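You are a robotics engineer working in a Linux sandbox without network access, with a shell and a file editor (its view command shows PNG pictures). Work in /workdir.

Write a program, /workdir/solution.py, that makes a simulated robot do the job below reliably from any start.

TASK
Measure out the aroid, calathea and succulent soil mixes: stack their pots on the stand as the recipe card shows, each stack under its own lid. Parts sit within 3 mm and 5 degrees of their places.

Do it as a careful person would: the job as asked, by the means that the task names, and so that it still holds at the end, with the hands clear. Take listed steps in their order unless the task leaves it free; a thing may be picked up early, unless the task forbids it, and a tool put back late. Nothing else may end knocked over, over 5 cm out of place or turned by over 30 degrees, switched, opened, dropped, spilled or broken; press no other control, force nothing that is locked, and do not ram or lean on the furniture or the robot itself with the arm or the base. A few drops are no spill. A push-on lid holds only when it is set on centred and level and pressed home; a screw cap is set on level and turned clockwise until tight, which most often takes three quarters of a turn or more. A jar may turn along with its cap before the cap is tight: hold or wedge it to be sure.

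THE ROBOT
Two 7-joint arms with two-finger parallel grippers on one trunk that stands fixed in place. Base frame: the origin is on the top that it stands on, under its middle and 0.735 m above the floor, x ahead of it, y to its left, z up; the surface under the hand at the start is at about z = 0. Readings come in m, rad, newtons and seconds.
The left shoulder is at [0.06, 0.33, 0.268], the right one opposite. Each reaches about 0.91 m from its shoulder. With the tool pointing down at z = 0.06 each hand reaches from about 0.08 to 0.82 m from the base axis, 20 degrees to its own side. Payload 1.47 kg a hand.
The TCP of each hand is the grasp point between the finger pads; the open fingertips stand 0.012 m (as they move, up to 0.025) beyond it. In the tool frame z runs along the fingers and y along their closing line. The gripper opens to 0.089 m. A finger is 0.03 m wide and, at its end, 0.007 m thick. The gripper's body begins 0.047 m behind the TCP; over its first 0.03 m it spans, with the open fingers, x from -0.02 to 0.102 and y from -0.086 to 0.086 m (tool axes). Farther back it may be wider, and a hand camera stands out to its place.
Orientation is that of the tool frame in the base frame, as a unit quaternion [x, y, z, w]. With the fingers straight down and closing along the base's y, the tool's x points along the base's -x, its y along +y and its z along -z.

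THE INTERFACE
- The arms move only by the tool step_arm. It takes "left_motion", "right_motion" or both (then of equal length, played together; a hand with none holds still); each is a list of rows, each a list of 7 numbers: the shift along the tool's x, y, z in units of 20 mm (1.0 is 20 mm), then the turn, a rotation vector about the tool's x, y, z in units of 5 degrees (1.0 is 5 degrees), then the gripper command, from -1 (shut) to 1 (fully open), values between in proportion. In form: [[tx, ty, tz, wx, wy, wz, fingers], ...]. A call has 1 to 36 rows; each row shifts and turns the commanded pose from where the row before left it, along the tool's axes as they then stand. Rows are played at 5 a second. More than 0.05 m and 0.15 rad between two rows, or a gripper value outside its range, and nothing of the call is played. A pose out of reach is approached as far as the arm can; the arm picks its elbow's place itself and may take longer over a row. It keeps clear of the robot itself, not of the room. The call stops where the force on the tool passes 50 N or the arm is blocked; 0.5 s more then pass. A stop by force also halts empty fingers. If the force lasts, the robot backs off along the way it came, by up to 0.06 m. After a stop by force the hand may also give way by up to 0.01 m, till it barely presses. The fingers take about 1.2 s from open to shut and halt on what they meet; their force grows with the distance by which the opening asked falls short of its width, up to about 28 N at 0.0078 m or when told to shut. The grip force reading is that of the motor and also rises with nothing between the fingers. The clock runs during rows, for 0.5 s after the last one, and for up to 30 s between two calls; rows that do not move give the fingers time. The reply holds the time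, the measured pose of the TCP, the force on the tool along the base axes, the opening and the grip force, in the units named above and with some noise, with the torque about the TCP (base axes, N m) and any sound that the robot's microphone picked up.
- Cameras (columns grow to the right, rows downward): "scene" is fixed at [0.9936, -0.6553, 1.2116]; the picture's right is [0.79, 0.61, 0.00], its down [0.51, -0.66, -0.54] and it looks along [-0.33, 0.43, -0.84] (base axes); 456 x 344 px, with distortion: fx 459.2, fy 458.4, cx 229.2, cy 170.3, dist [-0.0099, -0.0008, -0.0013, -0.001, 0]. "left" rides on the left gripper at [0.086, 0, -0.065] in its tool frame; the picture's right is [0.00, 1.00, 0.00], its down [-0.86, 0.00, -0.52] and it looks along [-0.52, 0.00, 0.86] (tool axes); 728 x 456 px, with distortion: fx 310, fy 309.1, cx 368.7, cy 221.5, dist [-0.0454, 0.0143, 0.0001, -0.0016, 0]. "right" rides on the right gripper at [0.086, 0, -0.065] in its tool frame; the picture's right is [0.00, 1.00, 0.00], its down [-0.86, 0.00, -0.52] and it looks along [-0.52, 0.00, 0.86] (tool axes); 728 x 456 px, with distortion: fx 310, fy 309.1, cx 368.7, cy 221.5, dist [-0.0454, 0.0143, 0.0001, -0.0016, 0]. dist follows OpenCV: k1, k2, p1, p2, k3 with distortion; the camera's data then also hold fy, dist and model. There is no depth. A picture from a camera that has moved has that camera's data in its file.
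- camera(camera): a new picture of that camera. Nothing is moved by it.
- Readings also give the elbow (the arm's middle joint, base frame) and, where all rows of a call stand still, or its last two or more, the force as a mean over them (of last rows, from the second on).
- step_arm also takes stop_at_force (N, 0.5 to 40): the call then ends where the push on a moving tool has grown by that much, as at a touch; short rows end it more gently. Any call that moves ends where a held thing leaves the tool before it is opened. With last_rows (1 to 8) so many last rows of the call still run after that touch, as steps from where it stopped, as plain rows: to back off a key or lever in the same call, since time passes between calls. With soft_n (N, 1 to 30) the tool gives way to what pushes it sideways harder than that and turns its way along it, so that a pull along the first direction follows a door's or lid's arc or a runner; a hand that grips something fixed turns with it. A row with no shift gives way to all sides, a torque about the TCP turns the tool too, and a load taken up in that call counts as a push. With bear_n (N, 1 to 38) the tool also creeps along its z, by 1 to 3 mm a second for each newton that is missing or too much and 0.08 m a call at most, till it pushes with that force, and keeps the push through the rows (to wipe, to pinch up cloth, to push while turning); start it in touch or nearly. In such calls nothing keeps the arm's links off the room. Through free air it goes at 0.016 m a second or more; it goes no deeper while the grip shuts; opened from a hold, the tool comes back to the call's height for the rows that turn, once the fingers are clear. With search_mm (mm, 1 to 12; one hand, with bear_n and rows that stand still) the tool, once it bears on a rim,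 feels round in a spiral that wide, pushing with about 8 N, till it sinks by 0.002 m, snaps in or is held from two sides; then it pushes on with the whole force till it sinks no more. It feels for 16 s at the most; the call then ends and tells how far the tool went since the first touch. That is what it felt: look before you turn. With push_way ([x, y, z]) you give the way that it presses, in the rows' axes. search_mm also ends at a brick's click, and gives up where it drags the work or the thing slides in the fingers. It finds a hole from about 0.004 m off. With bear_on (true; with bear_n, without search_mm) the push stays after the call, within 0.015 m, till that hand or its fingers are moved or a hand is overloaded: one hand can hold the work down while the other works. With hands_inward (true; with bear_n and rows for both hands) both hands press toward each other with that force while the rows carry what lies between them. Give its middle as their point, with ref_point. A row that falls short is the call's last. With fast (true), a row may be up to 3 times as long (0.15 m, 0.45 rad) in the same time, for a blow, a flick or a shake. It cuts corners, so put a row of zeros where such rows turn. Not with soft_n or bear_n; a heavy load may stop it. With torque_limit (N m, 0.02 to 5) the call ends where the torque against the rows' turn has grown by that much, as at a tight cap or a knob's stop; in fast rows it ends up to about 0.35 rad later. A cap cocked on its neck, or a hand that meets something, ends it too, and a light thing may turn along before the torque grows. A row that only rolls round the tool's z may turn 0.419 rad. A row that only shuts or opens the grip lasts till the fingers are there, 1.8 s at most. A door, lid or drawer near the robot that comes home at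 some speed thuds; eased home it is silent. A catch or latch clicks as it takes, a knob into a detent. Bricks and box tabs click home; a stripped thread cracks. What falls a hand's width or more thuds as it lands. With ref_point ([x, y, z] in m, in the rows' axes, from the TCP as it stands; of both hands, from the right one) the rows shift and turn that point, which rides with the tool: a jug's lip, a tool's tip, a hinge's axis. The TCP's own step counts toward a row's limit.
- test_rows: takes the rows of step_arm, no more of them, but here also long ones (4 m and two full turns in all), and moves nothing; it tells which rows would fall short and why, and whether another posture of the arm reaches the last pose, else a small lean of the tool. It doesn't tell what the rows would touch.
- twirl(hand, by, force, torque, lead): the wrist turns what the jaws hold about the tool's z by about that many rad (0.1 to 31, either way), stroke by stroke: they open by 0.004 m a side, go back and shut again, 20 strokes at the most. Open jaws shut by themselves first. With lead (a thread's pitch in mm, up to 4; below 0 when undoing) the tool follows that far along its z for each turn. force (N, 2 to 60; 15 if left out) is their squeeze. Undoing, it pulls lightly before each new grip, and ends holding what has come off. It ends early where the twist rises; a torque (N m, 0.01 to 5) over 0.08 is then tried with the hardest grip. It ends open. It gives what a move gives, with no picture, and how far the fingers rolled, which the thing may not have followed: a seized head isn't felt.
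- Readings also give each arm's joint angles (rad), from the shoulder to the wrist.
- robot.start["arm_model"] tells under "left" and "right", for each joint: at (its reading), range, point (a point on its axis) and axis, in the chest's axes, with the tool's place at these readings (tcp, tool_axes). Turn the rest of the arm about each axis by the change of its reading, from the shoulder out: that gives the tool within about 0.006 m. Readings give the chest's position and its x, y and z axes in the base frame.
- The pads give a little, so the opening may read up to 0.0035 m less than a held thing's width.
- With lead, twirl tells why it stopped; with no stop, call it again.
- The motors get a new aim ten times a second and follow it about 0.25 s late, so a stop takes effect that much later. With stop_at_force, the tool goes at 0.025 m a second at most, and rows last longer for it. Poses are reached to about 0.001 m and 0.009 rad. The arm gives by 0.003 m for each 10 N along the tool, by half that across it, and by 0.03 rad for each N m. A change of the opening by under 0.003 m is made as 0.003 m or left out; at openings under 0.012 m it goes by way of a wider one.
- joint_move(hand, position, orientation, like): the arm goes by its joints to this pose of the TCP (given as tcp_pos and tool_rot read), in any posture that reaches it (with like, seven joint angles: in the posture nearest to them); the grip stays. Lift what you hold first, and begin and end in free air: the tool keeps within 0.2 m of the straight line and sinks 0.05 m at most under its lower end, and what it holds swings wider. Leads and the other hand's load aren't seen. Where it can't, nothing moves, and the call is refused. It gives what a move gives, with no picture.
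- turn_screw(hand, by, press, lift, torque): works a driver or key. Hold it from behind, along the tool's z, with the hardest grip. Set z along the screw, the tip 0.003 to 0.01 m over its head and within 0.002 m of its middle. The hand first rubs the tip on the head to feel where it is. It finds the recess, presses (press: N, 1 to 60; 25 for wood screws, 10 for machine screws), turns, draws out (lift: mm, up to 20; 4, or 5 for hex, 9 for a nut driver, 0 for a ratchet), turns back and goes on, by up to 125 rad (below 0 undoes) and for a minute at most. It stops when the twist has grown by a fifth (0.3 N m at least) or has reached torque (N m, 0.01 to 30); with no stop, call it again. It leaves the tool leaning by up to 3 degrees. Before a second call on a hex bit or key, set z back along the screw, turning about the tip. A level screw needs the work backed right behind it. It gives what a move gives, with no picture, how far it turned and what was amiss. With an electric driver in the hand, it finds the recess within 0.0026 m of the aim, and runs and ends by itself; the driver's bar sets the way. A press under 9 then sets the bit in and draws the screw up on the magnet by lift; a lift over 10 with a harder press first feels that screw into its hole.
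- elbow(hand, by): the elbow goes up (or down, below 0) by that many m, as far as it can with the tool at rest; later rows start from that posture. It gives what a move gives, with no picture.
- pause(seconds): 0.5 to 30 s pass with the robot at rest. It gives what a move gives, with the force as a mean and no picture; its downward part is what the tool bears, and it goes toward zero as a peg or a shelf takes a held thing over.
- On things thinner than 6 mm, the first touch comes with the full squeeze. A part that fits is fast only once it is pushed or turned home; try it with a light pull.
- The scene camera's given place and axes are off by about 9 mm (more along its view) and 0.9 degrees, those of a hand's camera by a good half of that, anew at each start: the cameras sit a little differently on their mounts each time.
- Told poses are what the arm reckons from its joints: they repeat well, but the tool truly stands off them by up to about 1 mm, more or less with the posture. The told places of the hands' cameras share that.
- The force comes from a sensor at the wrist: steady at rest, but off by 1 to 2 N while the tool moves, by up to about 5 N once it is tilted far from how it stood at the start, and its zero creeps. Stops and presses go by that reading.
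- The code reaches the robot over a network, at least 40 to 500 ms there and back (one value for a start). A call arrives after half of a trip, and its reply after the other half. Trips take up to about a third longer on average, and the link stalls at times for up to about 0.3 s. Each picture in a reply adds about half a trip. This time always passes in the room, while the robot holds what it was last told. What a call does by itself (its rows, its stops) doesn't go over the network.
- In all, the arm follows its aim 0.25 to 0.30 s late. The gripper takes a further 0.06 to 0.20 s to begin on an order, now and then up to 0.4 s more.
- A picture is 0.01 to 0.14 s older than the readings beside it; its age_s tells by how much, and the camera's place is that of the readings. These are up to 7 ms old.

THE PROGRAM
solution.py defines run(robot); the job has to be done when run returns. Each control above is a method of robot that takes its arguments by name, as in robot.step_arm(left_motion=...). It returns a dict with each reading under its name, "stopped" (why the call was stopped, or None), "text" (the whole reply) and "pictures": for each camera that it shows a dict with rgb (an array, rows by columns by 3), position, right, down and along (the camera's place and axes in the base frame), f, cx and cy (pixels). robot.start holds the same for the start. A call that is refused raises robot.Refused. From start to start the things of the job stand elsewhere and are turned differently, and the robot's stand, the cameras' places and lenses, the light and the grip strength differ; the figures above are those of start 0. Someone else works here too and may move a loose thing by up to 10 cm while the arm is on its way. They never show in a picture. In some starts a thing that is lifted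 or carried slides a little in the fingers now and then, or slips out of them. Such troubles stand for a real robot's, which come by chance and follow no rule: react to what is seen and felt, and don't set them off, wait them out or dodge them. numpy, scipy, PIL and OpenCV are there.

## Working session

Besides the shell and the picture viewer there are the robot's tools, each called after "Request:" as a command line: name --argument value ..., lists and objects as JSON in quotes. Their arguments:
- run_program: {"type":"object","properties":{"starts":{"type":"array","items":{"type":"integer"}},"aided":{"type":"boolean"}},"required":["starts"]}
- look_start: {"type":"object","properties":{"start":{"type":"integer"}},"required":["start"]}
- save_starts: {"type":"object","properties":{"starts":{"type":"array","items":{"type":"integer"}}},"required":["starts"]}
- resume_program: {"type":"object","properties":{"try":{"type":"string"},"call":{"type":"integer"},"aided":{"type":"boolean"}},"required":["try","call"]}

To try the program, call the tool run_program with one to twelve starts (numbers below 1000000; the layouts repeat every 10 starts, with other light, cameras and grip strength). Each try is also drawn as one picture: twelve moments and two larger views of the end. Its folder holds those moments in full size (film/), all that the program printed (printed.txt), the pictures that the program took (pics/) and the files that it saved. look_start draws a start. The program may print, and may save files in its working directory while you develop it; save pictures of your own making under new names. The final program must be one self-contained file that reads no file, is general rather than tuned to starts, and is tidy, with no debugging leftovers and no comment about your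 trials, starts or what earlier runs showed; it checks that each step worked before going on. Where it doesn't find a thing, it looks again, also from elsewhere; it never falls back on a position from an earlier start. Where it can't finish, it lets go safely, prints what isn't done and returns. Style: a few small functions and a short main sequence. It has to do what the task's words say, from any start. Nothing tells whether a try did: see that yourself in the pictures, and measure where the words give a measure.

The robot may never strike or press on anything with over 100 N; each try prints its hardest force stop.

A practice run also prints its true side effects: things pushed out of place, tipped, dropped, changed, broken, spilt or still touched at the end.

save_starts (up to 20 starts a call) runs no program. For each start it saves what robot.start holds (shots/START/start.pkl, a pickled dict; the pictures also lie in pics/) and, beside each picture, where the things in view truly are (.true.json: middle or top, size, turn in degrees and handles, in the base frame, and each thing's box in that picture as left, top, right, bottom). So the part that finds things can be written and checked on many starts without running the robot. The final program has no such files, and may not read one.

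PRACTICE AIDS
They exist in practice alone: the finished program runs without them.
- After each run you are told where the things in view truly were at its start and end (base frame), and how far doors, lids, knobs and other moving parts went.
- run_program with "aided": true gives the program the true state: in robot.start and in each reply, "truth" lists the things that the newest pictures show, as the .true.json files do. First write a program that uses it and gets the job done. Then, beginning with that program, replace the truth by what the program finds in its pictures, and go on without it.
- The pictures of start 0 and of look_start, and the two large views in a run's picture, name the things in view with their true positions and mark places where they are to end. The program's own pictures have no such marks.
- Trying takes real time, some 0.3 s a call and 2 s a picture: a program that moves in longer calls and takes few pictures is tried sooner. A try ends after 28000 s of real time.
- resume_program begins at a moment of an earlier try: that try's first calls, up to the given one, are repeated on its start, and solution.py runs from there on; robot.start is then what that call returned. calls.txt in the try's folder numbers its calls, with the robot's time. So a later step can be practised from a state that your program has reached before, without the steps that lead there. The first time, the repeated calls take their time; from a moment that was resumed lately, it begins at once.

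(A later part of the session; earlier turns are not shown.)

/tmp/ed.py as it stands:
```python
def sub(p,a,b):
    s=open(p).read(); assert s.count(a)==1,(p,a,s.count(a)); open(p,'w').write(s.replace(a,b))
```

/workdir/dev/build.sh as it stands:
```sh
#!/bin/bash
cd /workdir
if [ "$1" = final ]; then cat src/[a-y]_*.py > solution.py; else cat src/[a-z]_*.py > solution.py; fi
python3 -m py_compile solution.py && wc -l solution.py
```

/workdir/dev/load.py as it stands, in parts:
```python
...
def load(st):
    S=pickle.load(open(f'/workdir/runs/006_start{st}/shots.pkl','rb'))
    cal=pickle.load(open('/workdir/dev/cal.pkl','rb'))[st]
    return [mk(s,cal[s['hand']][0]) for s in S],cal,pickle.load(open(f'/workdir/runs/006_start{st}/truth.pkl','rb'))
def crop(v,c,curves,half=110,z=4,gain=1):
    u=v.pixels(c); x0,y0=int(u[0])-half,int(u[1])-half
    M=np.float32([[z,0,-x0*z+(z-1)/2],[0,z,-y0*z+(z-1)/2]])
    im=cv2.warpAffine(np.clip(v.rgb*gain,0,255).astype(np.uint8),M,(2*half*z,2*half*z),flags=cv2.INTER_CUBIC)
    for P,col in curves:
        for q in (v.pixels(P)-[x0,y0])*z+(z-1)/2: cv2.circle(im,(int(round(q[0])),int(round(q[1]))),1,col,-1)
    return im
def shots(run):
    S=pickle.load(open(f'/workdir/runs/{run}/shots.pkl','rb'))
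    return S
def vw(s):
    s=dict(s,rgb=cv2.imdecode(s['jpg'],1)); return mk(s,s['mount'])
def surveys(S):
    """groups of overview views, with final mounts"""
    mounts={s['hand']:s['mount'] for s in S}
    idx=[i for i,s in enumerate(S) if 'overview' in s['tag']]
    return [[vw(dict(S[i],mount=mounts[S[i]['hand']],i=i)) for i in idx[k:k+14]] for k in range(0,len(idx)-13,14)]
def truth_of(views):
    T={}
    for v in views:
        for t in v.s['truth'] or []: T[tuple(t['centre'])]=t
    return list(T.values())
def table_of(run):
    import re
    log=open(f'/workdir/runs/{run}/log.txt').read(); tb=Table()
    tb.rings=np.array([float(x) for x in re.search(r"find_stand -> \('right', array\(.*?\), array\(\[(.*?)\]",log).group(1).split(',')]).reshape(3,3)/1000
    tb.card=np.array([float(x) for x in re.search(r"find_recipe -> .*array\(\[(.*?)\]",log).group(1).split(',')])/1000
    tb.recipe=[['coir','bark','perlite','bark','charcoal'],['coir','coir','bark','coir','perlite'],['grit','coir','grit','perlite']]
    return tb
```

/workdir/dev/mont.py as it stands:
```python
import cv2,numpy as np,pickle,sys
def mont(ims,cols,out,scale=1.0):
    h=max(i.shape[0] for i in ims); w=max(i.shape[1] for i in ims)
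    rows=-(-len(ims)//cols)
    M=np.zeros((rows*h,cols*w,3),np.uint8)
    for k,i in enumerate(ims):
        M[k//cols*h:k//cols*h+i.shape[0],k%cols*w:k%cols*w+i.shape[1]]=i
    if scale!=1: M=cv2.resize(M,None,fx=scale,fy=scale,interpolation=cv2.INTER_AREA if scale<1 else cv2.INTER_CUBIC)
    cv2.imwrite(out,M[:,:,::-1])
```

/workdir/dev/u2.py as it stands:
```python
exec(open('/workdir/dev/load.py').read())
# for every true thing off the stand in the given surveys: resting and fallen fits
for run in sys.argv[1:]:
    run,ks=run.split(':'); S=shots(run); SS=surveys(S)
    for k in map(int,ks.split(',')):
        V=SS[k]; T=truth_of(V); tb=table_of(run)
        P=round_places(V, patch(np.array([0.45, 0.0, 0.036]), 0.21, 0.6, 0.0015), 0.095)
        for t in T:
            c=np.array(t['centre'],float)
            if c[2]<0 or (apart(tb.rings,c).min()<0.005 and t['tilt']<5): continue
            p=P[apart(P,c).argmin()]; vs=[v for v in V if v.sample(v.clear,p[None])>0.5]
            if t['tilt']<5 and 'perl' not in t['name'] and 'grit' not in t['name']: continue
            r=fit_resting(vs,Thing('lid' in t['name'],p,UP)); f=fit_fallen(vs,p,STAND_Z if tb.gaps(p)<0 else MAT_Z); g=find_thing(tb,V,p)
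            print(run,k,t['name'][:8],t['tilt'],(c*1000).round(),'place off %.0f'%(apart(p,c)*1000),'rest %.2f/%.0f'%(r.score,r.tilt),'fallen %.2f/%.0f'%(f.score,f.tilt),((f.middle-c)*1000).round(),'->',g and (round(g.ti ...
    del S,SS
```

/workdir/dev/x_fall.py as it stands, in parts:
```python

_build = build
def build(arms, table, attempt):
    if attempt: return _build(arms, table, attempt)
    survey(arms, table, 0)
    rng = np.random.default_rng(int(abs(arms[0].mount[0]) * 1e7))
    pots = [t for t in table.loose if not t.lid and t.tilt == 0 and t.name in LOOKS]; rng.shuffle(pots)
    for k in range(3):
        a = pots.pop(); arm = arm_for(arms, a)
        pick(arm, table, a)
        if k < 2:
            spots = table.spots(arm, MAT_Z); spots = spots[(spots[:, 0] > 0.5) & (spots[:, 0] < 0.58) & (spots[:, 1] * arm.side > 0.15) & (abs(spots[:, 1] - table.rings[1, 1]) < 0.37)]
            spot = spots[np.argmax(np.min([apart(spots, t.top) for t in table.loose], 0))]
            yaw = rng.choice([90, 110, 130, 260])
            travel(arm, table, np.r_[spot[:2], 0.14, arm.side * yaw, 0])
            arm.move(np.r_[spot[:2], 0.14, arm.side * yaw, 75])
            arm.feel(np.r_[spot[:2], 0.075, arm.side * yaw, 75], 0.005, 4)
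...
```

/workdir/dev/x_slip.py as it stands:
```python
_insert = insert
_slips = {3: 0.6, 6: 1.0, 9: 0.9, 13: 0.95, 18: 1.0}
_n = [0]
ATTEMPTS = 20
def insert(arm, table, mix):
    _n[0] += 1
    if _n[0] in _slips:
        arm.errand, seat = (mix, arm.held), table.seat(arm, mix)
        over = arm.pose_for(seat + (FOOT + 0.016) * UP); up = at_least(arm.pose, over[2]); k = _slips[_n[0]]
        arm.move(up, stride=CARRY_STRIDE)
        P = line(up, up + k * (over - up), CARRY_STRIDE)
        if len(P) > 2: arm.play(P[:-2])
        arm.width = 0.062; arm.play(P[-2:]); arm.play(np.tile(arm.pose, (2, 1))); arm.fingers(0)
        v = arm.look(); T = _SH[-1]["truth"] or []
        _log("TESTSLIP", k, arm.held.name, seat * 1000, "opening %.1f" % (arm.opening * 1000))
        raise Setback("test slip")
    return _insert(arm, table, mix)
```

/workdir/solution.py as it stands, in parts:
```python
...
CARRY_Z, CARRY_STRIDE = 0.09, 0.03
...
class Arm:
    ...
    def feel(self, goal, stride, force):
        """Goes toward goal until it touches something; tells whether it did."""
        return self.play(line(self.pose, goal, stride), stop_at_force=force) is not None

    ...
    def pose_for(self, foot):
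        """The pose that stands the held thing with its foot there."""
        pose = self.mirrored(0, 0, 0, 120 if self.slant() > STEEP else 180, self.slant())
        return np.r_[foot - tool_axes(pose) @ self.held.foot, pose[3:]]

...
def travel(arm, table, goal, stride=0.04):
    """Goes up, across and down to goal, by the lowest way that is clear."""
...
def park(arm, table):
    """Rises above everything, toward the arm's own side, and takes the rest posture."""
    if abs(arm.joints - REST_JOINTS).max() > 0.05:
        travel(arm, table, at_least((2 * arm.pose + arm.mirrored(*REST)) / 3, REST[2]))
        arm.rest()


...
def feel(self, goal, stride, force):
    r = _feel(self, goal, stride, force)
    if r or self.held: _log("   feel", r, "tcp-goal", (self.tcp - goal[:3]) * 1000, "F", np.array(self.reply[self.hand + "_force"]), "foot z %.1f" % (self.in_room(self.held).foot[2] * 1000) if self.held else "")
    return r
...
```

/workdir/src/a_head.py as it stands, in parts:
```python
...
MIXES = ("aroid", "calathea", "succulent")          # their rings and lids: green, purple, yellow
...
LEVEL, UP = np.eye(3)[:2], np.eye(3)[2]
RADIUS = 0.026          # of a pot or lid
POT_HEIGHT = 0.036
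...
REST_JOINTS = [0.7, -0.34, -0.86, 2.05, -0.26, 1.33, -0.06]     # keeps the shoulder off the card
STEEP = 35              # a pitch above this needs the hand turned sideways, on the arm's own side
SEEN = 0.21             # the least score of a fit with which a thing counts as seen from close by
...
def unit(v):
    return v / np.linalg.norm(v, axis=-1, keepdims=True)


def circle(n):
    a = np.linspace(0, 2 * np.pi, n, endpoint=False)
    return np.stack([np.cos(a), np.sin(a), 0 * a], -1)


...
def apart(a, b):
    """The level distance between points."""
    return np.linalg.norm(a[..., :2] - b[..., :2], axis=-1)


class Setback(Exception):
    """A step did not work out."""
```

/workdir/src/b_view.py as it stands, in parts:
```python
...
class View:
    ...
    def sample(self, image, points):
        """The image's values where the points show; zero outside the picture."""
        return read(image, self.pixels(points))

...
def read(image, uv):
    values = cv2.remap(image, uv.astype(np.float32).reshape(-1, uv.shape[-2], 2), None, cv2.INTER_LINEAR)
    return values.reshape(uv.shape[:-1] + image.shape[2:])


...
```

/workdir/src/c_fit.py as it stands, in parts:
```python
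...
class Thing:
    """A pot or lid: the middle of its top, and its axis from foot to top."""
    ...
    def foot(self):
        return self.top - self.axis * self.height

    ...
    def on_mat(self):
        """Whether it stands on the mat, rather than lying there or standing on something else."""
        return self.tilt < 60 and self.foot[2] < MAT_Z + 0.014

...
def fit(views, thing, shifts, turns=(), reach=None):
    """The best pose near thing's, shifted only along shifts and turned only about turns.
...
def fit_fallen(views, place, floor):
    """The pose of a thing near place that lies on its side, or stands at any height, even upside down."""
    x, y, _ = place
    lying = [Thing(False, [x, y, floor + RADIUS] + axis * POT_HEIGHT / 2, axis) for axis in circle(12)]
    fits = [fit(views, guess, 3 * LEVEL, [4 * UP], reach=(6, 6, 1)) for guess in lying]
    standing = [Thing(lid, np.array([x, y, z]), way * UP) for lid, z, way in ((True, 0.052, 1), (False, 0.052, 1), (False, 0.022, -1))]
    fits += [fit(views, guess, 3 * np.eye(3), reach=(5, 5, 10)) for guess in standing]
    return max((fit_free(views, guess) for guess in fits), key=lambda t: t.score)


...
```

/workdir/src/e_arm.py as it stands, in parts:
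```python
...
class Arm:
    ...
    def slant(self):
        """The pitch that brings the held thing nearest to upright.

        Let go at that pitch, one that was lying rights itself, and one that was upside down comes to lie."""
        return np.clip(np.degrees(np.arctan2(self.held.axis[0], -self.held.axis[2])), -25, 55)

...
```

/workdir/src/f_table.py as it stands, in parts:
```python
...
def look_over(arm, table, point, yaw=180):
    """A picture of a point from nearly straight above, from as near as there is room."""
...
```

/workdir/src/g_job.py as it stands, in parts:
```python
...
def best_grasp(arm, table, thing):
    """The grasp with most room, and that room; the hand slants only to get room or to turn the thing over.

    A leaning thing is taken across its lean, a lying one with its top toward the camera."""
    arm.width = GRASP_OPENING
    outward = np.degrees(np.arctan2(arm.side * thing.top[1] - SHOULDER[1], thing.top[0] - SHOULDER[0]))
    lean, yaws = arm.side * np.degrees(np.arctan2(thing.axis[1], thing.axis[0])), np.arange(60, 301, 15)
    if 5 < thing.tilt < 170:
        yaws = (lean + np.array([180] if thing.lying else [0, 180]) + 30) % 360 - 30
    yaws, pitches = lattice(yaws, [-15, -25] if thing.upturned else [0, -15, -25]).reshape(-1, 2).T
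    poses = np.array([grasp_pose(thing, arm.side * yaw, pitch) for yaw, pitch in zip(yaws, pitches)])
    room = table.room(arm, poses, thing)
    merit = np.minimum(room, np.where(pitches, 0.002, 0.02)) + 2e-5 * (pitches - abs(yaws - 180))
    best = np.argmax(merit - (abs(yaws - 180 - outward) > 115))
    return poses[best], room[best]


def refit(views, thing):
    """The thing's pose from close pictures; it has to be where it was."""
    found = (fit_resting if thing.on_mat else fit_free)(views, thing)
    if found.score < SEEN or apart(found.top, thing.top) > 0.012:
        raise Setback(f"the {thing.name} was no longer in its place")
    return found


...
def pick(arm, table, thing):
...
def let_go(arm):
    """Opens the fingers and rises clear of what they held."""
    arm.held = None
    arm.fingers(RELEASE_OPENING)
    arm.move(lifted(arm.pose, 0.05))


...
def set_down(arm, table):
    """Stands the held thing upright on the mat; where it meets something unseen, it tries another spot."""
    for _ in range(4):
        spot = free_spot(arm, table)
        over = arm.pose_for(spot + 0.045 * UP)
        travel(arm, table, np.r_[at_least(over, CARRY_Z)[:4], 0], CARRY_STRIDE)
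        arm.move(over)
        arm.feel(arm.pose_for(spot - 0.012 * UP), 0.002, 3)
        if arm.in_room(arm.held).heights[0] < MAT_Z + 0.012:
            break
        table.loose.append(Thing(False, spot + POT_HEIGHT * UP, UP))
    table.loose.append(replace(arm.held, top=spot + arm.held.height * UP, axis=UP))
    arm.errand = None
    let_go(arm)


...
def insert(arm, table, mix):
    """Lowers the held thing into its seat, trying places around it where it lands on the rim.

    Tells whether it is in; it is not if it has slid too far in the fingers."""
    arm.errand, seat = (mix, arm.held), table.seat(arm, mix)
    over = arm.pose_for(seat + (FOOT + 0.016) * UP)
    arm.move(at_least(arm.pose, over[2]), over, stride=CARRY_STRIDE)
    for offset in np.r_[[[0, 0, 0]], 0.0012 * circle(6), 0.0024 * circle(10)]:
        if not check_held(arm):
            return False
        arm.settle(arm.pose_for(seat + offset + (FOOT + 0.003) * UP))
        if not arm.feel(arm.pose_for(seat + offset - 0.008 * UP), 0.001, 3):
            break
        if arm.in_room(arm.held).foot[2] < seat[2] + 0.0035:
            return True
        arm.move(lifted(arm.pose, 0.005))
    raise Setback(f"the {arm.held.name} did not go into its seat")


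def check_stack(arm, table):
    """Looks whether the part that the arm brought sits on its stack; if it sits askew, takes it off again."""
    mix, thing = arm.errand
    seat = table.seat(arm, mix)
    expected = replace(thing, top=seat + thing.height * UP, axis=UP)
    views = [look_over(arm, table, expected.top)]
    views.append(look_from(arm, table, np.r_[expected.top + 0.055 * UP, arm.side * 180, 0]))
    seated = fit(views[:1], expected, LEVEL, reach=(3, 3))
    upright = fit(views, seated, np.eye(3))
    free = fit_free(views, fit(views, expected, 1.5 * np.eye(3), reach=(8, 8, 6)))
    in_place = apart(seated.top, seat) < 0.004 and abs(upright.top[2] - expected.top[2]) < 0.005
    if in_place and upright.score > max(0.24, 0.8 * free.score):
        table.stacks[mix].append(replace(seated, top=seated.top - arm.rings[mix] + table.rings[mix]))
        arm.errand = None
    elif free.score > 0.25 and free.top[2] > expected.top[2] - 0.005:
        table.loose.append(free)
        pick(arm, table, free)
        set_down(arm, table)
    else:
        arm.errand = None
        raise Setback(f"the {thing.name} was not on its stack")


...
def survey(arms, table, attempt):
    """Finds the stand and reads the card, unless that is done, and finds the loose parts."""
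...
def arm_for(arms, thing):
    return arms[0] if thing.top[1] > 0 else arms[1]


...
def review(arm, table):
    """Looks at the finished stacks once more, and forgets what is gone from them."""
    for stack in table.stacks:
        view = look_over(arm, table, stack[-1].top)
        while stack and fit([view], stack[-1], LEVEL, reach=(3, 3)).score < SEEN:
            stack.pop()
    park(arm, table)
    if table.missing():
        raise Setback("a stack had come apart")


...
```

Request:
run_program --starts '[91,96,98,92]' --aided true

```text
start 91: the program ran to its end; ended at 3250 s after 1334 calls; force stops 0; side effects: none; picture: runs/017_start91/film.png
truly, at the start (base frame, m): coco coir pot middle [0.527, -0.18, 0.027], turned -11.0 degrees; orchid bark pot middle [0.377, 0.321, 0.027], turned 36.0 degrees; perlite pot middle [0.508, 0.438, 0.027], turned -36.0 degrees; orchid bark pot middle [0.623, -0.275, 0.027], turned 24.0 degrees; charcoal pot middle [0.527, 0.086, 0.027], turned -12.0 degrees; aroid lid middle [0.36, 0.414, 0.019], turned -129.0 degrees; coco coir pot middle [0.537, -0.282, 0.027], turned 9.0 degrees; coco coir pot middle [0.62, 0.213, 0.027], turned 167.0 degrees; orchid bark pot middle [0.596, -0.384, 0.027], turned 91.0 degrees; coco coir pot middle [0.495, 0.319, 0.027], turned 90.0 degrees; perlite pot middle [0.56, -0.107, 0.027], turned 89.0 degrees; calathea lid middle [0.634, -0.052, 0.019], turned -18.0 degrees; grit pot middle [0.633, 0.395, 0.027], turned 35.0 degrees; coco coir pot middle [0.633, 0.086, 0.027], turned -2.0 degrees; grit pot middle [0.382, -0.238, 0.027], turned -14.0 degrees; perlite pot middle [0.384, -0.381, 0.027], turned -139.0 degrees
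truly, at the end (base frame, m): coco coir pot middle [0.52, 0.225, 0.027], turned -84.0 degrees; orchid bark pot middle [0.377, 0.321, 0.027], turned 36.0 degrees; perlite pot middle [0.493, 0.116, 0.037], turned -141.0 degrees; orchid bark pot middle [0.402, -0.077, 0.081], turned 25.0 degrees; charcoal pot middle [0.564, 0.069, 0.027], turned -21.0 degrees; aroid lid middle [0.36, 0.414, 0.019], turned -129.0 degrees; coco coir pot middle [0.401, 0.015, 0.081], turned 9.0 degrees; coco coir pot middle [0.402, -0.077, 0.051], turned 168.0 degrees; orchid bark pot middle [0.401, 0.015, 0.111], turned 91.0 degrees; coco coir pot middle [0.401, 0.108, 0.081], turned 90.0 degrees; perlite pot middle [0.403, -0.077, 0.111], turned 113.0 degrees; calathea lid middle [0.634, -0.052, 0.019], turned -18.0 degrees; grit pot middle [0.401, 0.108, 0.051], turned 60.0 degrees; coco coir pot middle [0.401, 0.016, 0.051], turned -1.0 degrees; grit pot middle [0.401, 0.107, 0.111], turned -14.0 degrees; perlite pot middle [0.384, -0.381, 0.027], turned -139.0 degrees
Setback: test slip.
Setback: the grit was not on its stack.
Setback: test slip.
Setback: the coir was not on its stack.
Setback: a part had fallen over.
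Setback: test slip.
Setback: the perlite was not on its stack.
Setback: a part had fallen over.
Setback: a part had fallen over.
Setback: test slip.
Setback: the perlite was not on its stack.
Setback: a part had fallen over.
Setback: a part had fallen over.
Setback: a part had fallen over.
Setback: a part had fallen over.
Setback: a part had fallen over.
Setback: a part had fallen over.
Setback: a part had fallen over.
Setback: a part had fallen over.
Setback: a part had fallen over.
Setback: a part had fallen over.
Setback: a part had fallen over.
Setback: a part had fallen over.
Setback: a part had fallen over.
Not done: bark for aroid, coir for calathea, perlite for succulent, charcoal for aroid, perlite for calathea, aroid for aroid, calathea for calathea, succulent for succulent.

start 96: the program ran to its end; ended at 2789 s after 1284 calls; force stops 0; side effects: none; picture: runs/017_start96/film.png
truly, at the start (base frame, m): coco coir pot middle [0.342, -0.197, 0.027], turned 82.0 degrees; orchid bark pot middle [0.358, 0.31, 0.027], turned -106.0 degrees; perlite pot middle [0.588, 0.532, 0.027], turned 65.0 degrees; orchid bark pot middle [0.439, -0.279, 0.027], turned 9.0 degrees; charcoal pot middle [0.635, 0.197, 0.027], turned -80.0 degrees; aroid lid middle [0.569, 0.4, 0.019], turned -15.0 degrees; coco coir pot middle [0.549, -0.206, 0.027], turned -158.0 degrees; coco coir pot middle [0.551, 0.237, 0.027], turned -15.0 degrees; orchid bark pot middle [0.344, -0.277, 0.027], turned -16.0 degrees; coco coir pot middle [0.381, 0.392, 0.027], turned 178.0 degrees; perlite pot middle [0.63, -0.179, 0.027], turned 68.0 degrees; calathea lid middle [0.531, 0.16, 0.019], turned 6.0 degrees; grit pot middle [0.481, 0.413, 0.027], turned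 -22.0 degrees; coco coir pot middle [0.629, 0.321, 0.027], turned 17.0 degrees; grit pot middle [0.521, 0.029, 0.027], turned -15.0 degrees; perlite pot middle [0.388, -0.09, 0.027], turned -59.0 degrees
truly, at the end (base frame, m): coco coir pot middle [0.401, 0.022, 0.051], turned 127.0 degrees; orchid bark pot middle [0.358, 0.31, 0.027], turned -106.0 degrees; perlite pot middle [0.588, 0.532, 0.027], turned 65.0 degrees; orchid bark pot middle [0.401, 0.023, 0.081], turned 9.0 degrees; charcoal pot middle [0.635, 0.197, 0.027], turned -80.0 degrees; aroid lid middle [0.569, 0.4, 0.019], turned -15.0 degrees; coco coir pot middle [0.529, 0.275, 0.027], turned 81.0 degrees; coco coir pot middle [0.401, 0.206, 0.081], turned -62.0 degrees; orchid bark pot middle [0.344, -0.277, 0.027], turned -16.0 degrees; coco coir pot middle [0.381, 0.392, 0.027], turned 178.0 degrees; perlite pot middle [0.63, -0.179, 0.027], turned 68.0 degrees; calathea lid middle [0.59, 0.096, 0.019], turned 79.0 degrees; grit pot middle [0.401, 0.206, 0.051], turned -86.0 degrees; coco coir pot middle [0.534, 0.142, 0.035], turned -85.0 degrees; grit pot middle [0.521, 0.029, 0.027], turned -15.0 degrees; perlite pot middle [0.388, -0.09, 0.027], turned -59.0 degrees
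Setback: test slip.
Setback: the grit was not on its stack.
Setback: there was no room to grip the part.
Setback: a part had fallen over.
Setback: test slip.
Setback: the coir was not on its stack.
Setback: the part was no longer in its place.
Setback: the part was no longer in its place.
Setback: the part was no longer in its place.
Setback: there was no room to grip the part.
Setback: a part had fallen over.
Setback: the coir did not go into its seat.
Setback: test slip.
Setback: the coir was not on its stack.
Setback: a part had fallen over.
Setback: the coir did not go into its seat.
Setback: the coir did not go into its seat.
Setback: the coir did not go into its seat.
Setback: test slip.
Setback: the coir was not on its stack.
Setback: a part had fallen over.
Setback: the coir did not go into its seat.
Setback: the coir did not go into its seat.
Setback: the coir did not go into its seat.
Not done: coir for calathea, perlite for aroid, bark for calathea, grit for succulent, bark for aroid, coir for calathea, perlite for succulent, charcoal for aroid, perlite for calathea, aroid for aroid, calathea for calathea, succulent for succulent.

start 98: the program ran to its end; ended at 2441 s after 1180 calls; force stops 0; side effects: none; picture: runs/017_start98/film.png
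truly, at the start (base frame, m): coco coir pot middle [0.635, -0.201, 0.027], turned 0.0 degrees; orchid bark pot middle [0.599, 0.022, 0.027], turned 169.0 degrees; perlite pot middle [0.56, 0.317, 0.027], turned -160.0 degrees; orchid bark pot middle [0.579, -0.421, 0.027], turned -163.0 degrees; charcoal pot middle [0.366, 0.387, 0.027], turned -42.0 degrees; aroid lid middle [0.496, 0.403, 0.019], turned -22.0 degrees; coco coir pot middle [0.483, -0.28, 0.027], turned 140.0 degrees; coco coir pot middle [0.33, 0.302, 0.027], turned -98.0 degrees; orchid bark pot middle [0.427, -0.413, 0.027], turned -95.0 degrees; coco coir pot middle [0.389, 0.22, 0.027], turned -109.0 degrees; perlite pot middle [0.512, 0.032, 0.027], turned 109.0 degrees; calathea lid middle [0.374, -0.169, 0.019], turned -85.0 degrees; grit pot middle [0.584, 0.409, 0.027], turned -157.0 degrees; coco coir pot middle [0.574, 0.156, 0.027], turned -34.0 degrees; grit pot middle [0.615, -0.07, 0.027], turned -36.0 degrees; perlite pot middle [0.528, -0.09, 0.027], turned 113.0 degrees
truly, at the end (base frame, m): coco coir pot middle [0.635, -0.201, 0.027], turned 0.0 degrees; orchid bark pot middle [0.49, 0.034, 0.037], turned -44.0 degrees; perlite pot middle [0.56, 0.317, 0.027], turned -160.0 degrees; orchid bark pot middle [0.579, -0.421, 0.027], turned -163.0 degrees; charcoal pot middle [0.366, 0.387, 0.027], turned -42.0 degrees; aroid lid middle [0.496, 0.403, 0.019], turned -22.0 degrees; coco coir pot middle [0.402, -0.077, 0.051], turned 140.0 degrees; coco coir pot middle [0.402, 0.106, 0.081], turned -128.0 degrees; orchid bark pot middle [0.427, -0.413, 0.027], turned -95.0 degrees; coco coir pot middle [0.401, 0.015, 0.051], turned 161.0 degrees; perlite pot middle [0.542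, 0.056, 0.027], turned 105.0 degrees; calathea lid middle [0.374, -0.169, 0.019], turned -85.0 degrees; grit pot middle [0.402, 0.107, 0.051], turned 173.0 degrees; coco coir pot middle [0.547, -0.312, 0.027], turned 32.0 degrees; grit pot middle [0.615, -0.07, 0.027], turned -36.0 degrees; perlite pot middle [0.532, -0.092, 0.027], turned 112.0 degrees
Setback: test slip.
Setback: the coir was not on its stack.
Setback: a part had fallen over.
Setback: test slip.
Setback: the bark was not on its stack.
Setback: the bark was not gripped.
Setback: the bark was not gripped.
Setback: the bark was not gripped.
Setback: the bark was not gripped.
Setback: the bark was not gripped.
Setback: the bark was not gripped.
Setback: the bark was not gripped.
Setback: the bark was not gripped.
Setback: the bark was not gripped.
Setback: the bark was not gripped.
Setback: the bark was not gripped.
Setback: the bark was not gripped.
Setback: the bark was not gripped.
Setback: the bark was not gripped.
Setback: the bark was not gripped.
Setback: the bark was not gripped.
Setback: the bark was not gripped.
Not done: bark for aroid, coir for calathea, perlite for aroid, bark for calathea, grit for succulent, bark for aroid, coir for calathea, perlite for succulent, charcoal for aroid, perlite for calathea, aroid for aroid, calathea for calathea, succulent for succulent.

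start 92: the program ran to its end; ended at 1955 s after 1005 calls; force stops 0; side effects: none; picture: runs/017_start92/film.png
truly, at the start (base frame, m): coco coir pot middle [0.527, -0.181, 0.027], turned 136.0 degrees; orchid bark pot middle [0.466, 0.247, 0.027], turned -91.0 degrees; perlite pot middle [0.437, 0.356, 0.027], turned -129.0 degrees; orchid bark pot middle [0.482, -0.264, 0.027], turned -64.0 degrees; charcoal pot middle [0.635, 0.023, 0.027], turned 142.0 degrees; aroid lid middle [0.594, 0.409, 0.019], turned -2.0 degrees; coco coir pot middle [0.352, -0.367, 0.027], turned -20.0 degrees; coco coir pot middle [0.335, 0.354, 0.027], turned -79.0 degrees; orchid bark pot middle [0.388, -0.28, 0.027], turned -146.0 degrees; coco coir pot middle [0.482, 0.464, 0.025], turned 37.0 degrees; perlite pot middle [0.478, -0.361, 0.027], turned -9.0 degrees; calathea lid middle [0.534, 0.039, 0.019], turned 104.0 degrees; grit pot middle [0.542, 0.328, 0.027], turned 123.0 degrees; coco coir pot middle [0.539, 0.128, 0.027], turned 76.0 degrees; grit pot middle [0.514, -0.077, 0.027], turned -55.0 degrees; perlite pot middle [0.388, -0.19, 0.027], turned -59.0 degrees
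truly, at the end (base frame, m): coco coir pot middle [0.402, 0.015, 0.051], turned 122.0 degrees; orchid bark pot middle [0.402, 0.014, 0.111], turned -91.0 degrees; perlite pot middle [0.402, 0.107, 0.141], turned -129.0 degrees; orchid bark pot middle [0.401, -0.077, 0.081], turned -131.0 degrees; charcoal pot middle [0.402, -0.077, 0.171], turned 142.0 degrees; aroid lid middle [0.402, -0.077, 0.193], turned -2.0 degrees; coco coir pot middle [0.401, 0.015, 0.081], turned -35.0 degrees; coco coir pot middle [0.402, 0.014, 0.141], turned -79.0 degrees; orchid bark pot middle [0.402, -0.076, 0.141], turned -134.0 degrees; coco coir pot middle [0.402, 0.107, 0.081], turned 129.0 degrees; perlite pot middle [0.403, 0.014, 0.171], turned -35.0 degrees; calathea lid middle [0.403, 0.014, 0.193], turned 108.0 degrees; grit pot middle [0.402, 0.107, 0.051], turned 122.0 degrees; coco coir pot middle [0.401, -0.077, 0.051], turned 103.0 degrees; grit pot middle [0.401, 0.107, 0.111], turned -57.0 degrees; perlite pot middle [0.402, -0.077, 0.111], turned 29.0 degrees
Setback: test slip.
Setback: test slip.
Setback: the bark was not on its stack.
Setback: a part had fallen over.
Setback: test slip.
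Setback: the perlite was not on its stack.
Setback: a part had fallen over.
Setback: test slip.
Setback: the bark was not on its stack.
Setback: test slip.
Setback: the perlite was not on its stack.
Setback: a part had fallen over.
The three stacks stand under their lids.
```

```bash
cd /workdir; tail -32 runs/017_start91/log.txt | grep -v "see_held\|carry\|aroid\|calathea\|succulent\|SOUND\|s0.[56]. *$" | cut -c1-130; echo; grep -A60 "TESTSLIP 1.0" runs/017_start96/log.txt | grep -v "see_held\|carry\|^        \|SOUND"| cut -c1-130 | head -5;  tail -45 runs/017_start96/log.txt | grep -v "^        "| cut -c1-130 | head -30; cat > dev/u3.py <<'EOF'
exec(open('/workdir/dev/load.py').read())
ims=[]
for run,k in (('017_start91',-1),('017_start98',-1),('015_start93',8)):
    S=shots(run); V=surveys(S)[k]; T=truth_of(V)
    ups=[t for t in T if 20<t['tilt']<80]
    print(run,[(t['name'],t['centre'],t['tilt']) for t in T if t['tilt']>5])
    for t in ups[:1]:
        c=np.array(t['centre'],float)
        vs=[v for v in V if v.sample(v.clear,c[None])>0.5]; vs.sort(key=lambda v:np.linalg.norm(v.place-c))
        for v in vs[:5]:
            ims.append(crop(v,c,[],half=48,z=3)[24:-24,24:-24])
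    del S
rows=[np.hstack(ims[i:i+5]) for i in range(0,len(ims)-4,5)]
cv2.imwrite('v/a.png',np.vstack(rows)[...,::-1])
EOF
python3 dev/u3.py
```

```text
1232  2991    feel True tcp-goal [ 0.2  0.1 56.3] F [ 1.  -1.   0.3] foot z 53.3
1272  3079    survey -> pic 405
        perlite top[ 383.2 -380.3   45. ] tilt0 s0.30
1272  3079 pick left part top[486.7 114.6  19.4] tilt155 s0.57 pic 405
1279  3114 set_down left
1282  3121    feel True tcp-goal [ 0.7  0.4 56.2] F [ 0.5 -1.   0.3] foot z 53.2
1318  3200    survey -> pic 421
        perlite top[ 383.4 -380.3   45. ] tilt0 s0.29
1318  3200 pick left part top[486.8 116.8  19.1] tilt155 s0.54 pic 421
1325  3230 set_down left
1328  3237    feel True tcp-goal [ 1.   0.2 56.4] F [ 0.3 -0.8  0.5] foot z 53.4
1334  3249 END j1min,-j1max,elbow x,-y,z {'left': array([ -23., -144.,   -5.,  -44.,   44.]), 'right': array([ -10., -148.,   -5.,

 405   783 TESTSLIP 1.0 coir [402.4 115.1  63. ] opening 0.0
 408   788 check_stack 1
 412   792 SETBACK in check_stack the coir was not on its stack pic 128
 446   859    survey -> pic 142
 446   859 pick left part top[302.3 222.1  -0.2] tilt178 s0.57 pic 142
1207  2617    refit -> coir top[531.6 275.4  45. ] tilt0 s0.60
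1210  2623    pick -> yaw 180 op 51.2 j1 0.70 held foot[ 0.5  0.  30.4] pitch0.0 s0.63
1211  2623       truth-held [-2.8 -0.2 -0. ] tilt 0
1211  2623    see_held -> foot[-0.3 -0.9 30.6] pitch0.0 s0.56
1211  2623 carry [510.  235.2 510.  115.2]
1214  2629       truth-held [-2.4 -0.3 -0.2] tilt 0
1214  2629    see_held -> foot[-0.8 -0.3 30.7] pitch0.0 s0.63
1214  2629 insert [402.4 115.1  63. ]
1216  2632       truth-held [-2.5 -0.6 -0.5] tilt 0
1216  2632    see_held -> foot[-0.8 -0.5 30.7] pitch0.0 s0.64
1218  2638    feel False tcp-goal [ 0.1  0.2 -0.8] F [ 0.4 -0.1 -0.4] foot z 54.2
1218  2638 SETBACK in insert the coir did not go into its seat pic 401
1219  2639 set_down left
1222  2650    feel True tcp-goal [ 0.7 -0.6 12. ] F [ 0.6 -0.2  0.3] foot z 9.0
1258  2719    survey -> pic 415
1258  2719 pick left coir top[529.5 275.1  45. ] tilt0 s0.66 pic 415
1260  2744    refit -> coir top[529.5 275.1  45. ] tilt0 s0.64
1262  2746    refit -> coir top[529.5 275.1  45. ] tilt0 s0.60
1265  2752    pick -> yaw 180 op 51.2 j1 0.70 held foot[ 1.   0.  31.1] pitch-0.2 s0.64
1266  2752       truth-held [-1.5 -0.5  0. ] tilt 0
1266  2752    see_held -> foot[ 1.  -0.9 31.1] pitch-0.2 s0.56
1266  2752 carry [510.  235.2 510.  115.2]
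1269  2758       truth-held [-1.3 -0.4 -0.6] tilt 1
1269  2758    see_held -> foot[ 1.  -0.4 31.1] pitch-0.2 s0.58
1269  2758 insert [402.4 115.1  63. ]
1271  2760       truth-held [-1.7 -0.3  0.1] tilt 0
1271  2760    see_held -> foot[ 0.2 -0.3 31.2] pitch-0.2 s0.62
1276  2770    feel False tcp-goal [-0.3  0.6 -0.5] F [ 0.4 -0.2 -0.6] foot z 54.5
1276  2770 SETBACK in insert the coir did not go into its seat pic 420
1277  2771 set_down left
017_start91 [('perlite pot', [0.493, 0.116, 0.037], 151)]
017_start98 [('orchid bark pot', [0.49, 0.034, 0.037], 49)]
015_start93 [('calathea lid', [0.943, 0.228, -0.725], 180), ('grit pot', [0.484, 0.096, 0.037], 52)]
```

View /workdir/v/a.png

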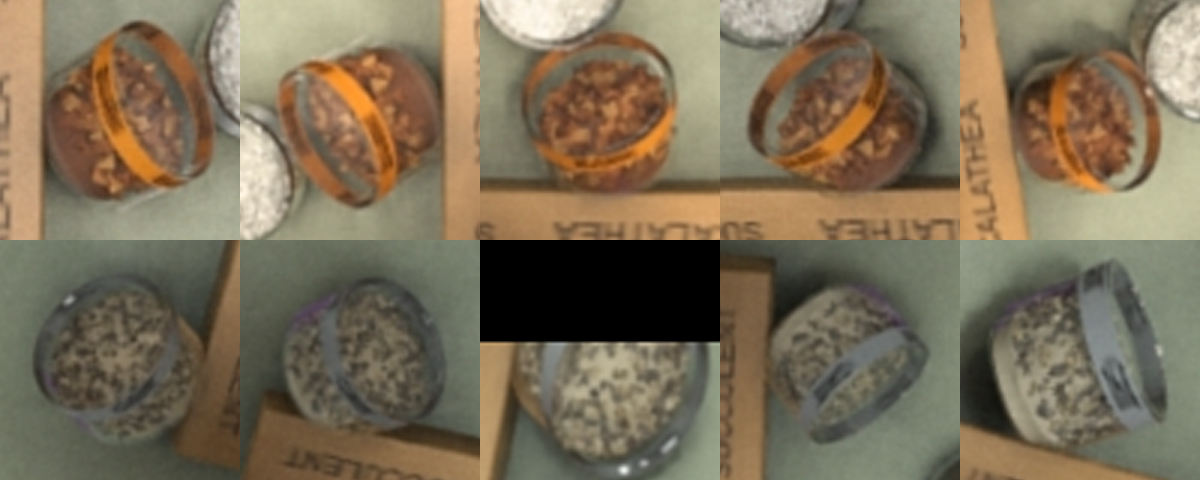

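```bash
cd /workdir; tail -13 runs/017_start91/log.txt | cut -c1-150; grep -A14 "446   859 pick" runs/017_start96/log.txt | cut -c1-130 | grep -v "^        "; grep -B4 -m1 "not gripped" runs/017_start98/log.txt | cut -c1-130
```

```text
        coir top[520.1 225.   45. ] tilt0 s0.57
        calathea top[633.2 -52.1  29. ] tilt0 s0.56
        bark top[377.8 321.6  45. ] tilt0 s0.55
        charcoal top[563.6  68.6  45. ] tilt0 s0.55
        part top[486.8 116.8  19.1] tilt155 s0.54
        perlite top[ 383.4 -380.3   45. ] tilt0 s0.29
1318  3200 pick left part top[486.8 116.8  19.1] tilt155 s0.54 pic 421
1320  3219    refit -> part top[485.7 115.9  22.1] tilt152 s0.69
1322  3222    refit -> part top[484.8 115.9  22. ] tilt151 s0.65
1325  3230    pick -> yaw 176 op 52.4 j1 0.79 held foot[  6.8   0.  -12. ] pitch-14.1 s0.65
1325  3230 set_down left
1328  3237    feel True tcp-goal [ 1.   0.2 56.4] F [ 0.3 -0.8  0.5] foot z 53.4
1334  3249 END j1min,-j1max,elbow x,-y,z {'left': array([ -23., -144.,   -5.,  -44.,   44.]), 'right': array([ -10., -148.,   -5.,  -44.,   46.])} cpu
 446   859 pick left part top[302.3 222.1  -0.2] tilt178 s0.57 pic 142
 448   891    refit -> part top[300.9 221.4   7.8] tilt171 s0.61
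 450   894    refit -> part top[301.1 221.6   9. ] tilt171 s0.39
 450   894 SETBACK in pick the part was no longer in its place pic 144
 488   964    survey -> pic 158
        bark top[489.9   9.9  45. ] tilt0 s0.23
 364   662 pick left bark top[489.9   9.9  45. ] tilt0 s0.23 pic 121
 366   695    refit -> bark top[490.8  12.5  45. ] tilt0 s0.31
 368   697    refit -> bark top[494.8   7.9  46.8] tilt27 s0.31
 371   703 SETBACK in pick the bark was not gripped pic 123
```

```bash
cd /workdir; cat > /tmp/mv.py <<'EOF'
import re,glob,numpy as np
for f in sorted(glob.glob('/workdir/runs/01[0-7]_*/log.txt')):
    L=open(f).read()
    if 'TESTSLIP' in L: L=L[:L.index('TESTSLIP')]
    for m in re.finditer(r"pick \w+ (\w+) top\[(.*?)\][^\n]*\n(?:[^\n]*refit[^\n]*\n)*[^\n]*SETBACK in pick the \w+ was no longer[^\n]*\n(?:[^\n]*\n){0,2}?[^\n]*(?:survey|find_things) -> [^\n]*\n((?:        [^\n]*\n)+)",L):
        p=np.array(m[2].split(),float); c=[(np.array(t.split(),float),r) for n,t,r in re.findall(r"(\w+) top\[(.*?)\](.*)",m[3]) if n==m[1]]
        if not c: continue
        q,r=min(c,key=lambda x:np.linalg.norm(x[0]-p)); print(f[14:25],m[1],p,'->',q,r,round(np.linalg.norm(q-p)))
EOF
python3 /tmp/mv.py
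```

```text
010_start40 coir [391.1 424.7  45. ] -> [447.  373.3  45. ]  tilt0 s0.46 76
010_start42 bark [ 389.6 -280.1   45. ] -> [ 486.6 -282.6   45. ]  tilt0 s0.48 97
010_start44 coir [625.3  37.3  45. ] -> [558.4  97.9  45. ]  tilt0 s0.52 90
012_start62 coir [ 526.7 -180.9   45. ] -> [ 578.1 -265.3   45. ]  tilt0 s0.63 99
012_start64 coir [625.9  37.1  45. ] -> [572.6  94.7  45. ]  tilt0 s0.56 78
013_start73 bark [ 374.1 -202.7   45. ] -> [ 405.2 -294.9   45. ]  tilt0 s0.45 97
013_start76 grit [481.3 413.2  45. ] -> [515.4 501.4  45. ]  tilt0 s0.49 95
013_start86 grit [520.3  30.2  45. ] -> [520.1  30.2  45. ]  tilt0 s0.50 0
013_start87 perlite [ 477.9 -381.    45. ] -> [ 569.8 -371.2   45. ]  tilt0 s0.46 92
016_start91 charcoal [527.1  85.7  45. ] -> [534.8   1.5  45. ]  tilt0 s0.61 85
```

```bash
cd /workdir; python3 - <<'EOF'
exec(open('/tmp/ed.py').read())
G='src/g_job.py'; E='src/e_arm.py'; C='src/c_fit.py'; F='src/f_table.py'; A='src/a_head.py'
sub(G,"np.array([180] if thing.lying else [0, 180])","np.array([180] if thing.tilt > STEEP else [0, 180])")
sub(G,"A leaning thing is taken across its lean, a lying one with its top toward the camera.","A leaning thing is taken across its lean; if that is steep, with its top toward the camera.")
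sub(E,"        return np.clip(np.degrees(np.arctan2(self.held.axis[0], -self.held.axis[2])), -25, 55)","        return np.clip(90 - np.degrees(np.arctan2(-self.held.axis[2], self.held.axis[0])), -25, 55)")
sub(C,"return self.tilt < 60 and self.foot[2]","return self.tilt < STEEP and self.foot[2]")
sub(A,"STEEP = 35              # a pitch above this needs the hand turned sideways, on the arm's own side","STEEP = 35              # degrees; a pot tilted by more has fallen over")
sub(C,'''    lying = [Thing(False, [x, y, floor + RADIUS] + axis * POT_HEIGHT / 2, axis) for axis in circle(12)]
''','''    axes = np.r_[circle(12), unit(circle(12) + 0.85 * UP)]      # on its side, or on the edge of its foot
    lying = [Thing(False, [x, y, floor + RADIUS] + axis * POT_HEIGHT / 2, axis) for axis in axes]
''')
sub(C,"    fits = [fit(views, guess, 3 * LEVEL, [4 * UP], reach=(6, 6, 1)) for guess in lying]","    fits = [fit(views, guess, 3 * LEVEL, [4 * UP], reach=(6, 6, 1)) for guess in lying]")
sub(G,'''def check_stack(arm, table):''','''def recount(stack, view):
    """Strikes off the upper parts of a stack that a picture from above no longer shows."""
    while stack and fit([view], stack[-1], LEVEL, reach=(3, 3)).score < SEEN:
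        stack.pop()


def check_stack(arm, table):''')
sub(G,'''        arm.errand = None
        raise Setback(f"the {thing.name} was not on its stack")''','''        arm.errand = None
        recount(table.stacks[mix], views[0])
        raise Setback(f"the {thing.name} was not on its stack")''')
sub(G,'''    """Looks at the finished stacks once more, and forgets what is gone from them."""
    for stack in table.stacks:
        view = look_over(arm, table, stack[-1].top)
        while stack and fit([view], stack[-1], LEVEL, reach=(3, 3)).score < SEEN:
            stack.pop()
''','''    """Looks once more whether every stack stands under its lid."""
    for stack in table.stacks:
        recount(stack, look_over(arm, table, stack[-1].top))
''')
EOF
cat > dev/u4.py <<'EOF'
exec(open('/workdir/dev/load.py').read())
import re
# after 'not on its stack': scores of each believed level in the first check picture
for run in sys.argv[1:]:
    S=shots(run); log=open(f'/workdir/runs/{run}/log.txt').read(); tb=table_of(run)
    for m in re.finditer(r"check_stack (\d)\n[^\n]*SETBACK in check_stack the \w+ was not on its stack pic (\d+)",log):
        mix=int(m[1]); v=vw(S[int(m[2])-2]); st=[]
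        for n,name,top in re.findall(r"check_stack -> n=(\d) (\w+) top\[(.*?)\]",log[:m.start()]):
            top=np.array(top.split(),float)/1000
            if apart(tb.rings,top).argmin()==mix: st=st[:int(n)-1]+[Thing(name in MIXES,top,UP,name=name)]
        T=[(t['name'][:6],int(t['centre'][2]*1000),t['tilt']) for t in v.s['truth'] if apart(np.array(t['centre']),tb.rings[mix])<0.03]
        print(run,[(p.name,round(float(fit([v],p,LEVEL,reach=(3,3)).score),2)) for p in st],T,flush=True)
    del S
EOF
timeout 250 python3 dev/u4.py 016_start91 016_start93 016_start96 016_start98 017_start91 017_start92 017_start96 017_start98 & timeout 400 python3 dev/u2.py 017_start98:-1,-2 017_start91:-1 015_start93:8 > /tmp/u2.txt; wait; cat /tmp/u2.txt
```

```text
016_start91 [] []
016_start91 [('coir', 0.66)] [('coco c', 51, 0)]
016_start91 [('coir', 0.53)] [('coco c', 51, 0)]
016_start91 [('coir', 0.24), ('bark', 0.19), ('perlite', 0.28), ('bark', 0.57)] [('coco c', 51, 0), ('orchid', 81, 0), ('orchid', 141, 0), ('perlit', 111, 0)]
016_start93 [] []
016_start93 [('coir', 0.55)] [('coco c', 51, 0)]
016_start93 [('coir', 0.22), ('bark', 0.47)] [('orchid', 81, 0), ('coco c', 51, 0)]
016_start93 [('grit', 0.19), ('coir', 0.26), ('grit', 0.58)] [('coco c', 81, 0), ('grit p', 111, 0), ('grit p', 51, 0)]
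016_start93 [('coir', 0.22), ('coir', 0.21), ('bark', 0.3), ('coir', 0.59)] [('coco c', 51, 0), ('orchid', 111, 0), ('coco c', 141, 0), ('coco c', 81, 0)]
016_start96 [] []
016_start96 [('coir', 0.53)] [('coco c', 51, 0)]
016_start96 [('coir', 0.26), ('bark', 0.52)] [('coco c', 51, 0), ('orchid', 81, 0)]
016_start96 [('grit', 0.29), ('coir', 0.36), ('grit', 0.53)] [('grit p', 51, 0), ('coco c', 81, 0), ('grit p', 111, 0)]
016_start98 [] []
016_start98 [('coir', 0.59)] [('coco c', 51, 0)]
016_start98 [('coir', 0.28), ('bark', 0.45)] [('orchid', 81, 0), ('coco c', 51, 0)]
016_start98 [('grit', 0.2), ('coir', 0.29), ('grit', 0.51)] [('coco c', 81, 0), ('grit p', 51, 0), ('grit p', 111, 0)]
016_start98 [('coir', 0.3), ('coir', 0.27), ('bark', 0.3), ('coir', 0.55)] [('coco c', 51, 0), ('coco c', 81, 0), ('orchid', 111, 0), ('coco c', 141, 0)]
017_start91 [] []
017_start91 [('coir', 0.56)] [('coco c', 51, 0)]
017_start91 [('coir', 0.24), ('bark', 0.56)] [('orchid', 81, 0), ('coco c', 51, 0)]
017_start91 [('grit', 0.26), ('coir', 0.32), ('grit', 0.59)] [('coco c', 81, 0), ('grit p', 51, 0), ('grit p', 111, 0)]
017_start92 [('coir', 0.62)] [('coco c', 51, 0)]
017_start92 [('coir', 0.24), ('bark', 0.52)] [('orchid', 81, 0), ('coco c', 51, 0)]
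017_start92 [('coir', 0.27), ('bark', 0.31), ('perlite', 0.43)] [('orchid', 81, 0), ('coco c', 51, 0), ('perlit', 111, 0)]
017_start92 [('coir', 0.26), ('coir', 0.26), ('bark', 0.35), ('coir', 0.64)] [('coco c', 51, 0), ('orchid', 111, 0), ('coco c', 81, 0), ('coco c', 141, 0)]
017_start96 [] []
017_start96 [('coir', 0.26)] []
017_start96 [('coir', 0.25)] []
017_start96 [('coir', 0.19)] []
017_start98 [] []
017_start98 [('coir', 0.62)] [('coco c', 51, 0)]
017_start98 -1 orchid b 49 [490.  34.  37.] place off 3 rest 0.25/0 fallen 0.52/48 [ 0. -0. -0.] -> (48, np.False_)
017_start98 -1 perlite  0 [560. 317.  27.] place off 1 rest 0.45/0 fallen 0.45/1 [ 0. -1. -0.] -> (0, np.True_)
017_start98 -1 perlite  0 [542.  56.  27.] place off 3 rest 0.50/0 fallen 0.50/1 [ 0. -1. -0.] -> (0, np.True_)
017_start98 -1 grit pot 0 [615. -70.  27.] place off 3 rest 0.55/0 fallen 0.56/1 [ 0. -1. -0.] -> (0, np.True_)
017_start98 -1 perlite  0 [532. -92.  27.] place off 2 rest 0.45/0 fallen 0.45/0 [ 1. -1. -0.] -> (0, np.True_)
017_start98 -2 orchid b 50 [490.  34.  37.] place off 4 rest 0.26/0 fallen 0.55/49 [ 0.  0. -0.] -> (49, np.False_)
017_start98 -2 perlite  0 [560. 317.  27.] place off 3 rest 0.42/0 fallen 0.42/2 [-0. -1. -0.] -> (0, np.True_)
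017_start98 -2 perlite  0 [542.  56.  27.] place off 3 rest 0.46/0 fallen 0.47/1 [ 1. -1. -0.] -> (0, np.True_)
017_start98 -2 grit pot 0 [615. -70.  27.] place off 3 rest 0.51/0 fallen 0.52/1 [-0. -0.  0.] -> (0, np.True_)
017_start98 -2 perlite  0 [532. -92.  27.] place off 2 rest 0.47/0 fallen 0.47/0 [ 1. -1.  0.] -> (0, np.True_)
017_start91 -1 perlite  151 [493. 116.  37.] place off 2 rest 0.32/0 fallen 0.54/155 [ 1.  0. -2.] -> (155, np.False_)
017_start91 -1 perlite  0 [ 384. -381.   27.] place off 3 rest 0.29/0 fallen 0.30/2 [-1.  0.  0.] -> (0, np.True_)
015_start93 8 perlite  0 [526. 205.  27.] place off 2 rest 0.37/0 fallen 0.39/1 [-0.  0. -1.] -> (0, np.True_)
015_start93 8 perlite  0 [ 480. -175.   27.] place off 2 rest 0.33/0 fallen 0.37/1 [ 0.  1. -2.] -> (0, np.True_)
015_start93 8 grit pot 52 [484.  96.  37.] place off 4 rest 0.25/18 fallen 0.34/53 [ 0.  1. -2.] -> (53, np.False_)
015_start93 8 grit pot 0 [ 605. -331.   27.] place off 3 rest 0.50/0 fallen 0.51/1 [ 0. -0. -1.] -> (0, np.True_)
015_start93 8 perlite  0 [ 574. -111.   27.] place off 3 rest 0.37/0 fallen 0.43/1 [-0.  1. -2.] -> (0, np.True_)
```

```bash
cd /workdir; python3 - <<'EOF'
exec(open('/tmp/ed.py').read())
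G='src/g_job.py'; X='dev/x_slip.py'
s=open(G).read()
a=s.index('def recount('); b=s.index('def check_stack(')
open(G,'w').write(s[:a]+s[b:])
sub(G,"        recount(table.stacks[mix], views[0])\n","")
sub(G,'''        recount(stack, look_over(arm, table, stack[-1].top))
''','''        if fit([look_over(arm, table, stack[-1].top)], stack[-1], LEVEL, reach=(3, 3)).score < 0.35:
            stack.pop()
''')
sub(G,'''        if not arm.feel(arm.pose_for(seat + offset - 0.008 * UP), 0.001, 3):
            break
''','''        if not arm.feel(arm.pose_for(seat + offset - 0.012 * UP), 0.001, 3):
            del table.stacks[mix][-1:]
            raise Setback(f"the part that belongs under the {arm.held.name} was gone")
''')
# test: also put one pot on the bare table beside the mat
open(X,'a').write('''
_build = build
def build(arms, table, attempt):
    if attempt: return _build(arms, table, attempt)
    survey(arms, table, 0)
    for arm, name in zip(arms, ("perlite", "coir")):
        a = next((t for t in table.loose if t.name == name and arm_for(arms, t) is arm), None)
        if a:
            pick(arm, table, a)
            spot = np.array([0.45, table.rings[1, 1] + arm.side * 0.5, 0])
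            if abs(spot[1]) > 0.56: spot = np.array([0.29, arm.side * 0.53, 0])
            travel(arm, table, arm.pose_for(spot + 0.06 * UP), CARRY_STRIDE); arm.feel(arm.pose_for(spot - 0.005 * UP), 0.002, 3)
            table.loose.append(replace(a, top=spot + 0.036 * UP)); let_go(arm); park(arm, table)
    raise Setback("test mischief done")
''')
sub(X,"{3: 0.6, 6: 1.0, 9: 0.9, 13: 0.95, 18: 1.0}","{3: 0.6, 6: 1.0, 9: 0.9, 13: 0.95}")
EOF
dev/build.sh; cat dev/x_slip.py >> solution.py; python3 -m py_compile solution.py
```

```text
1101 solution.py
```

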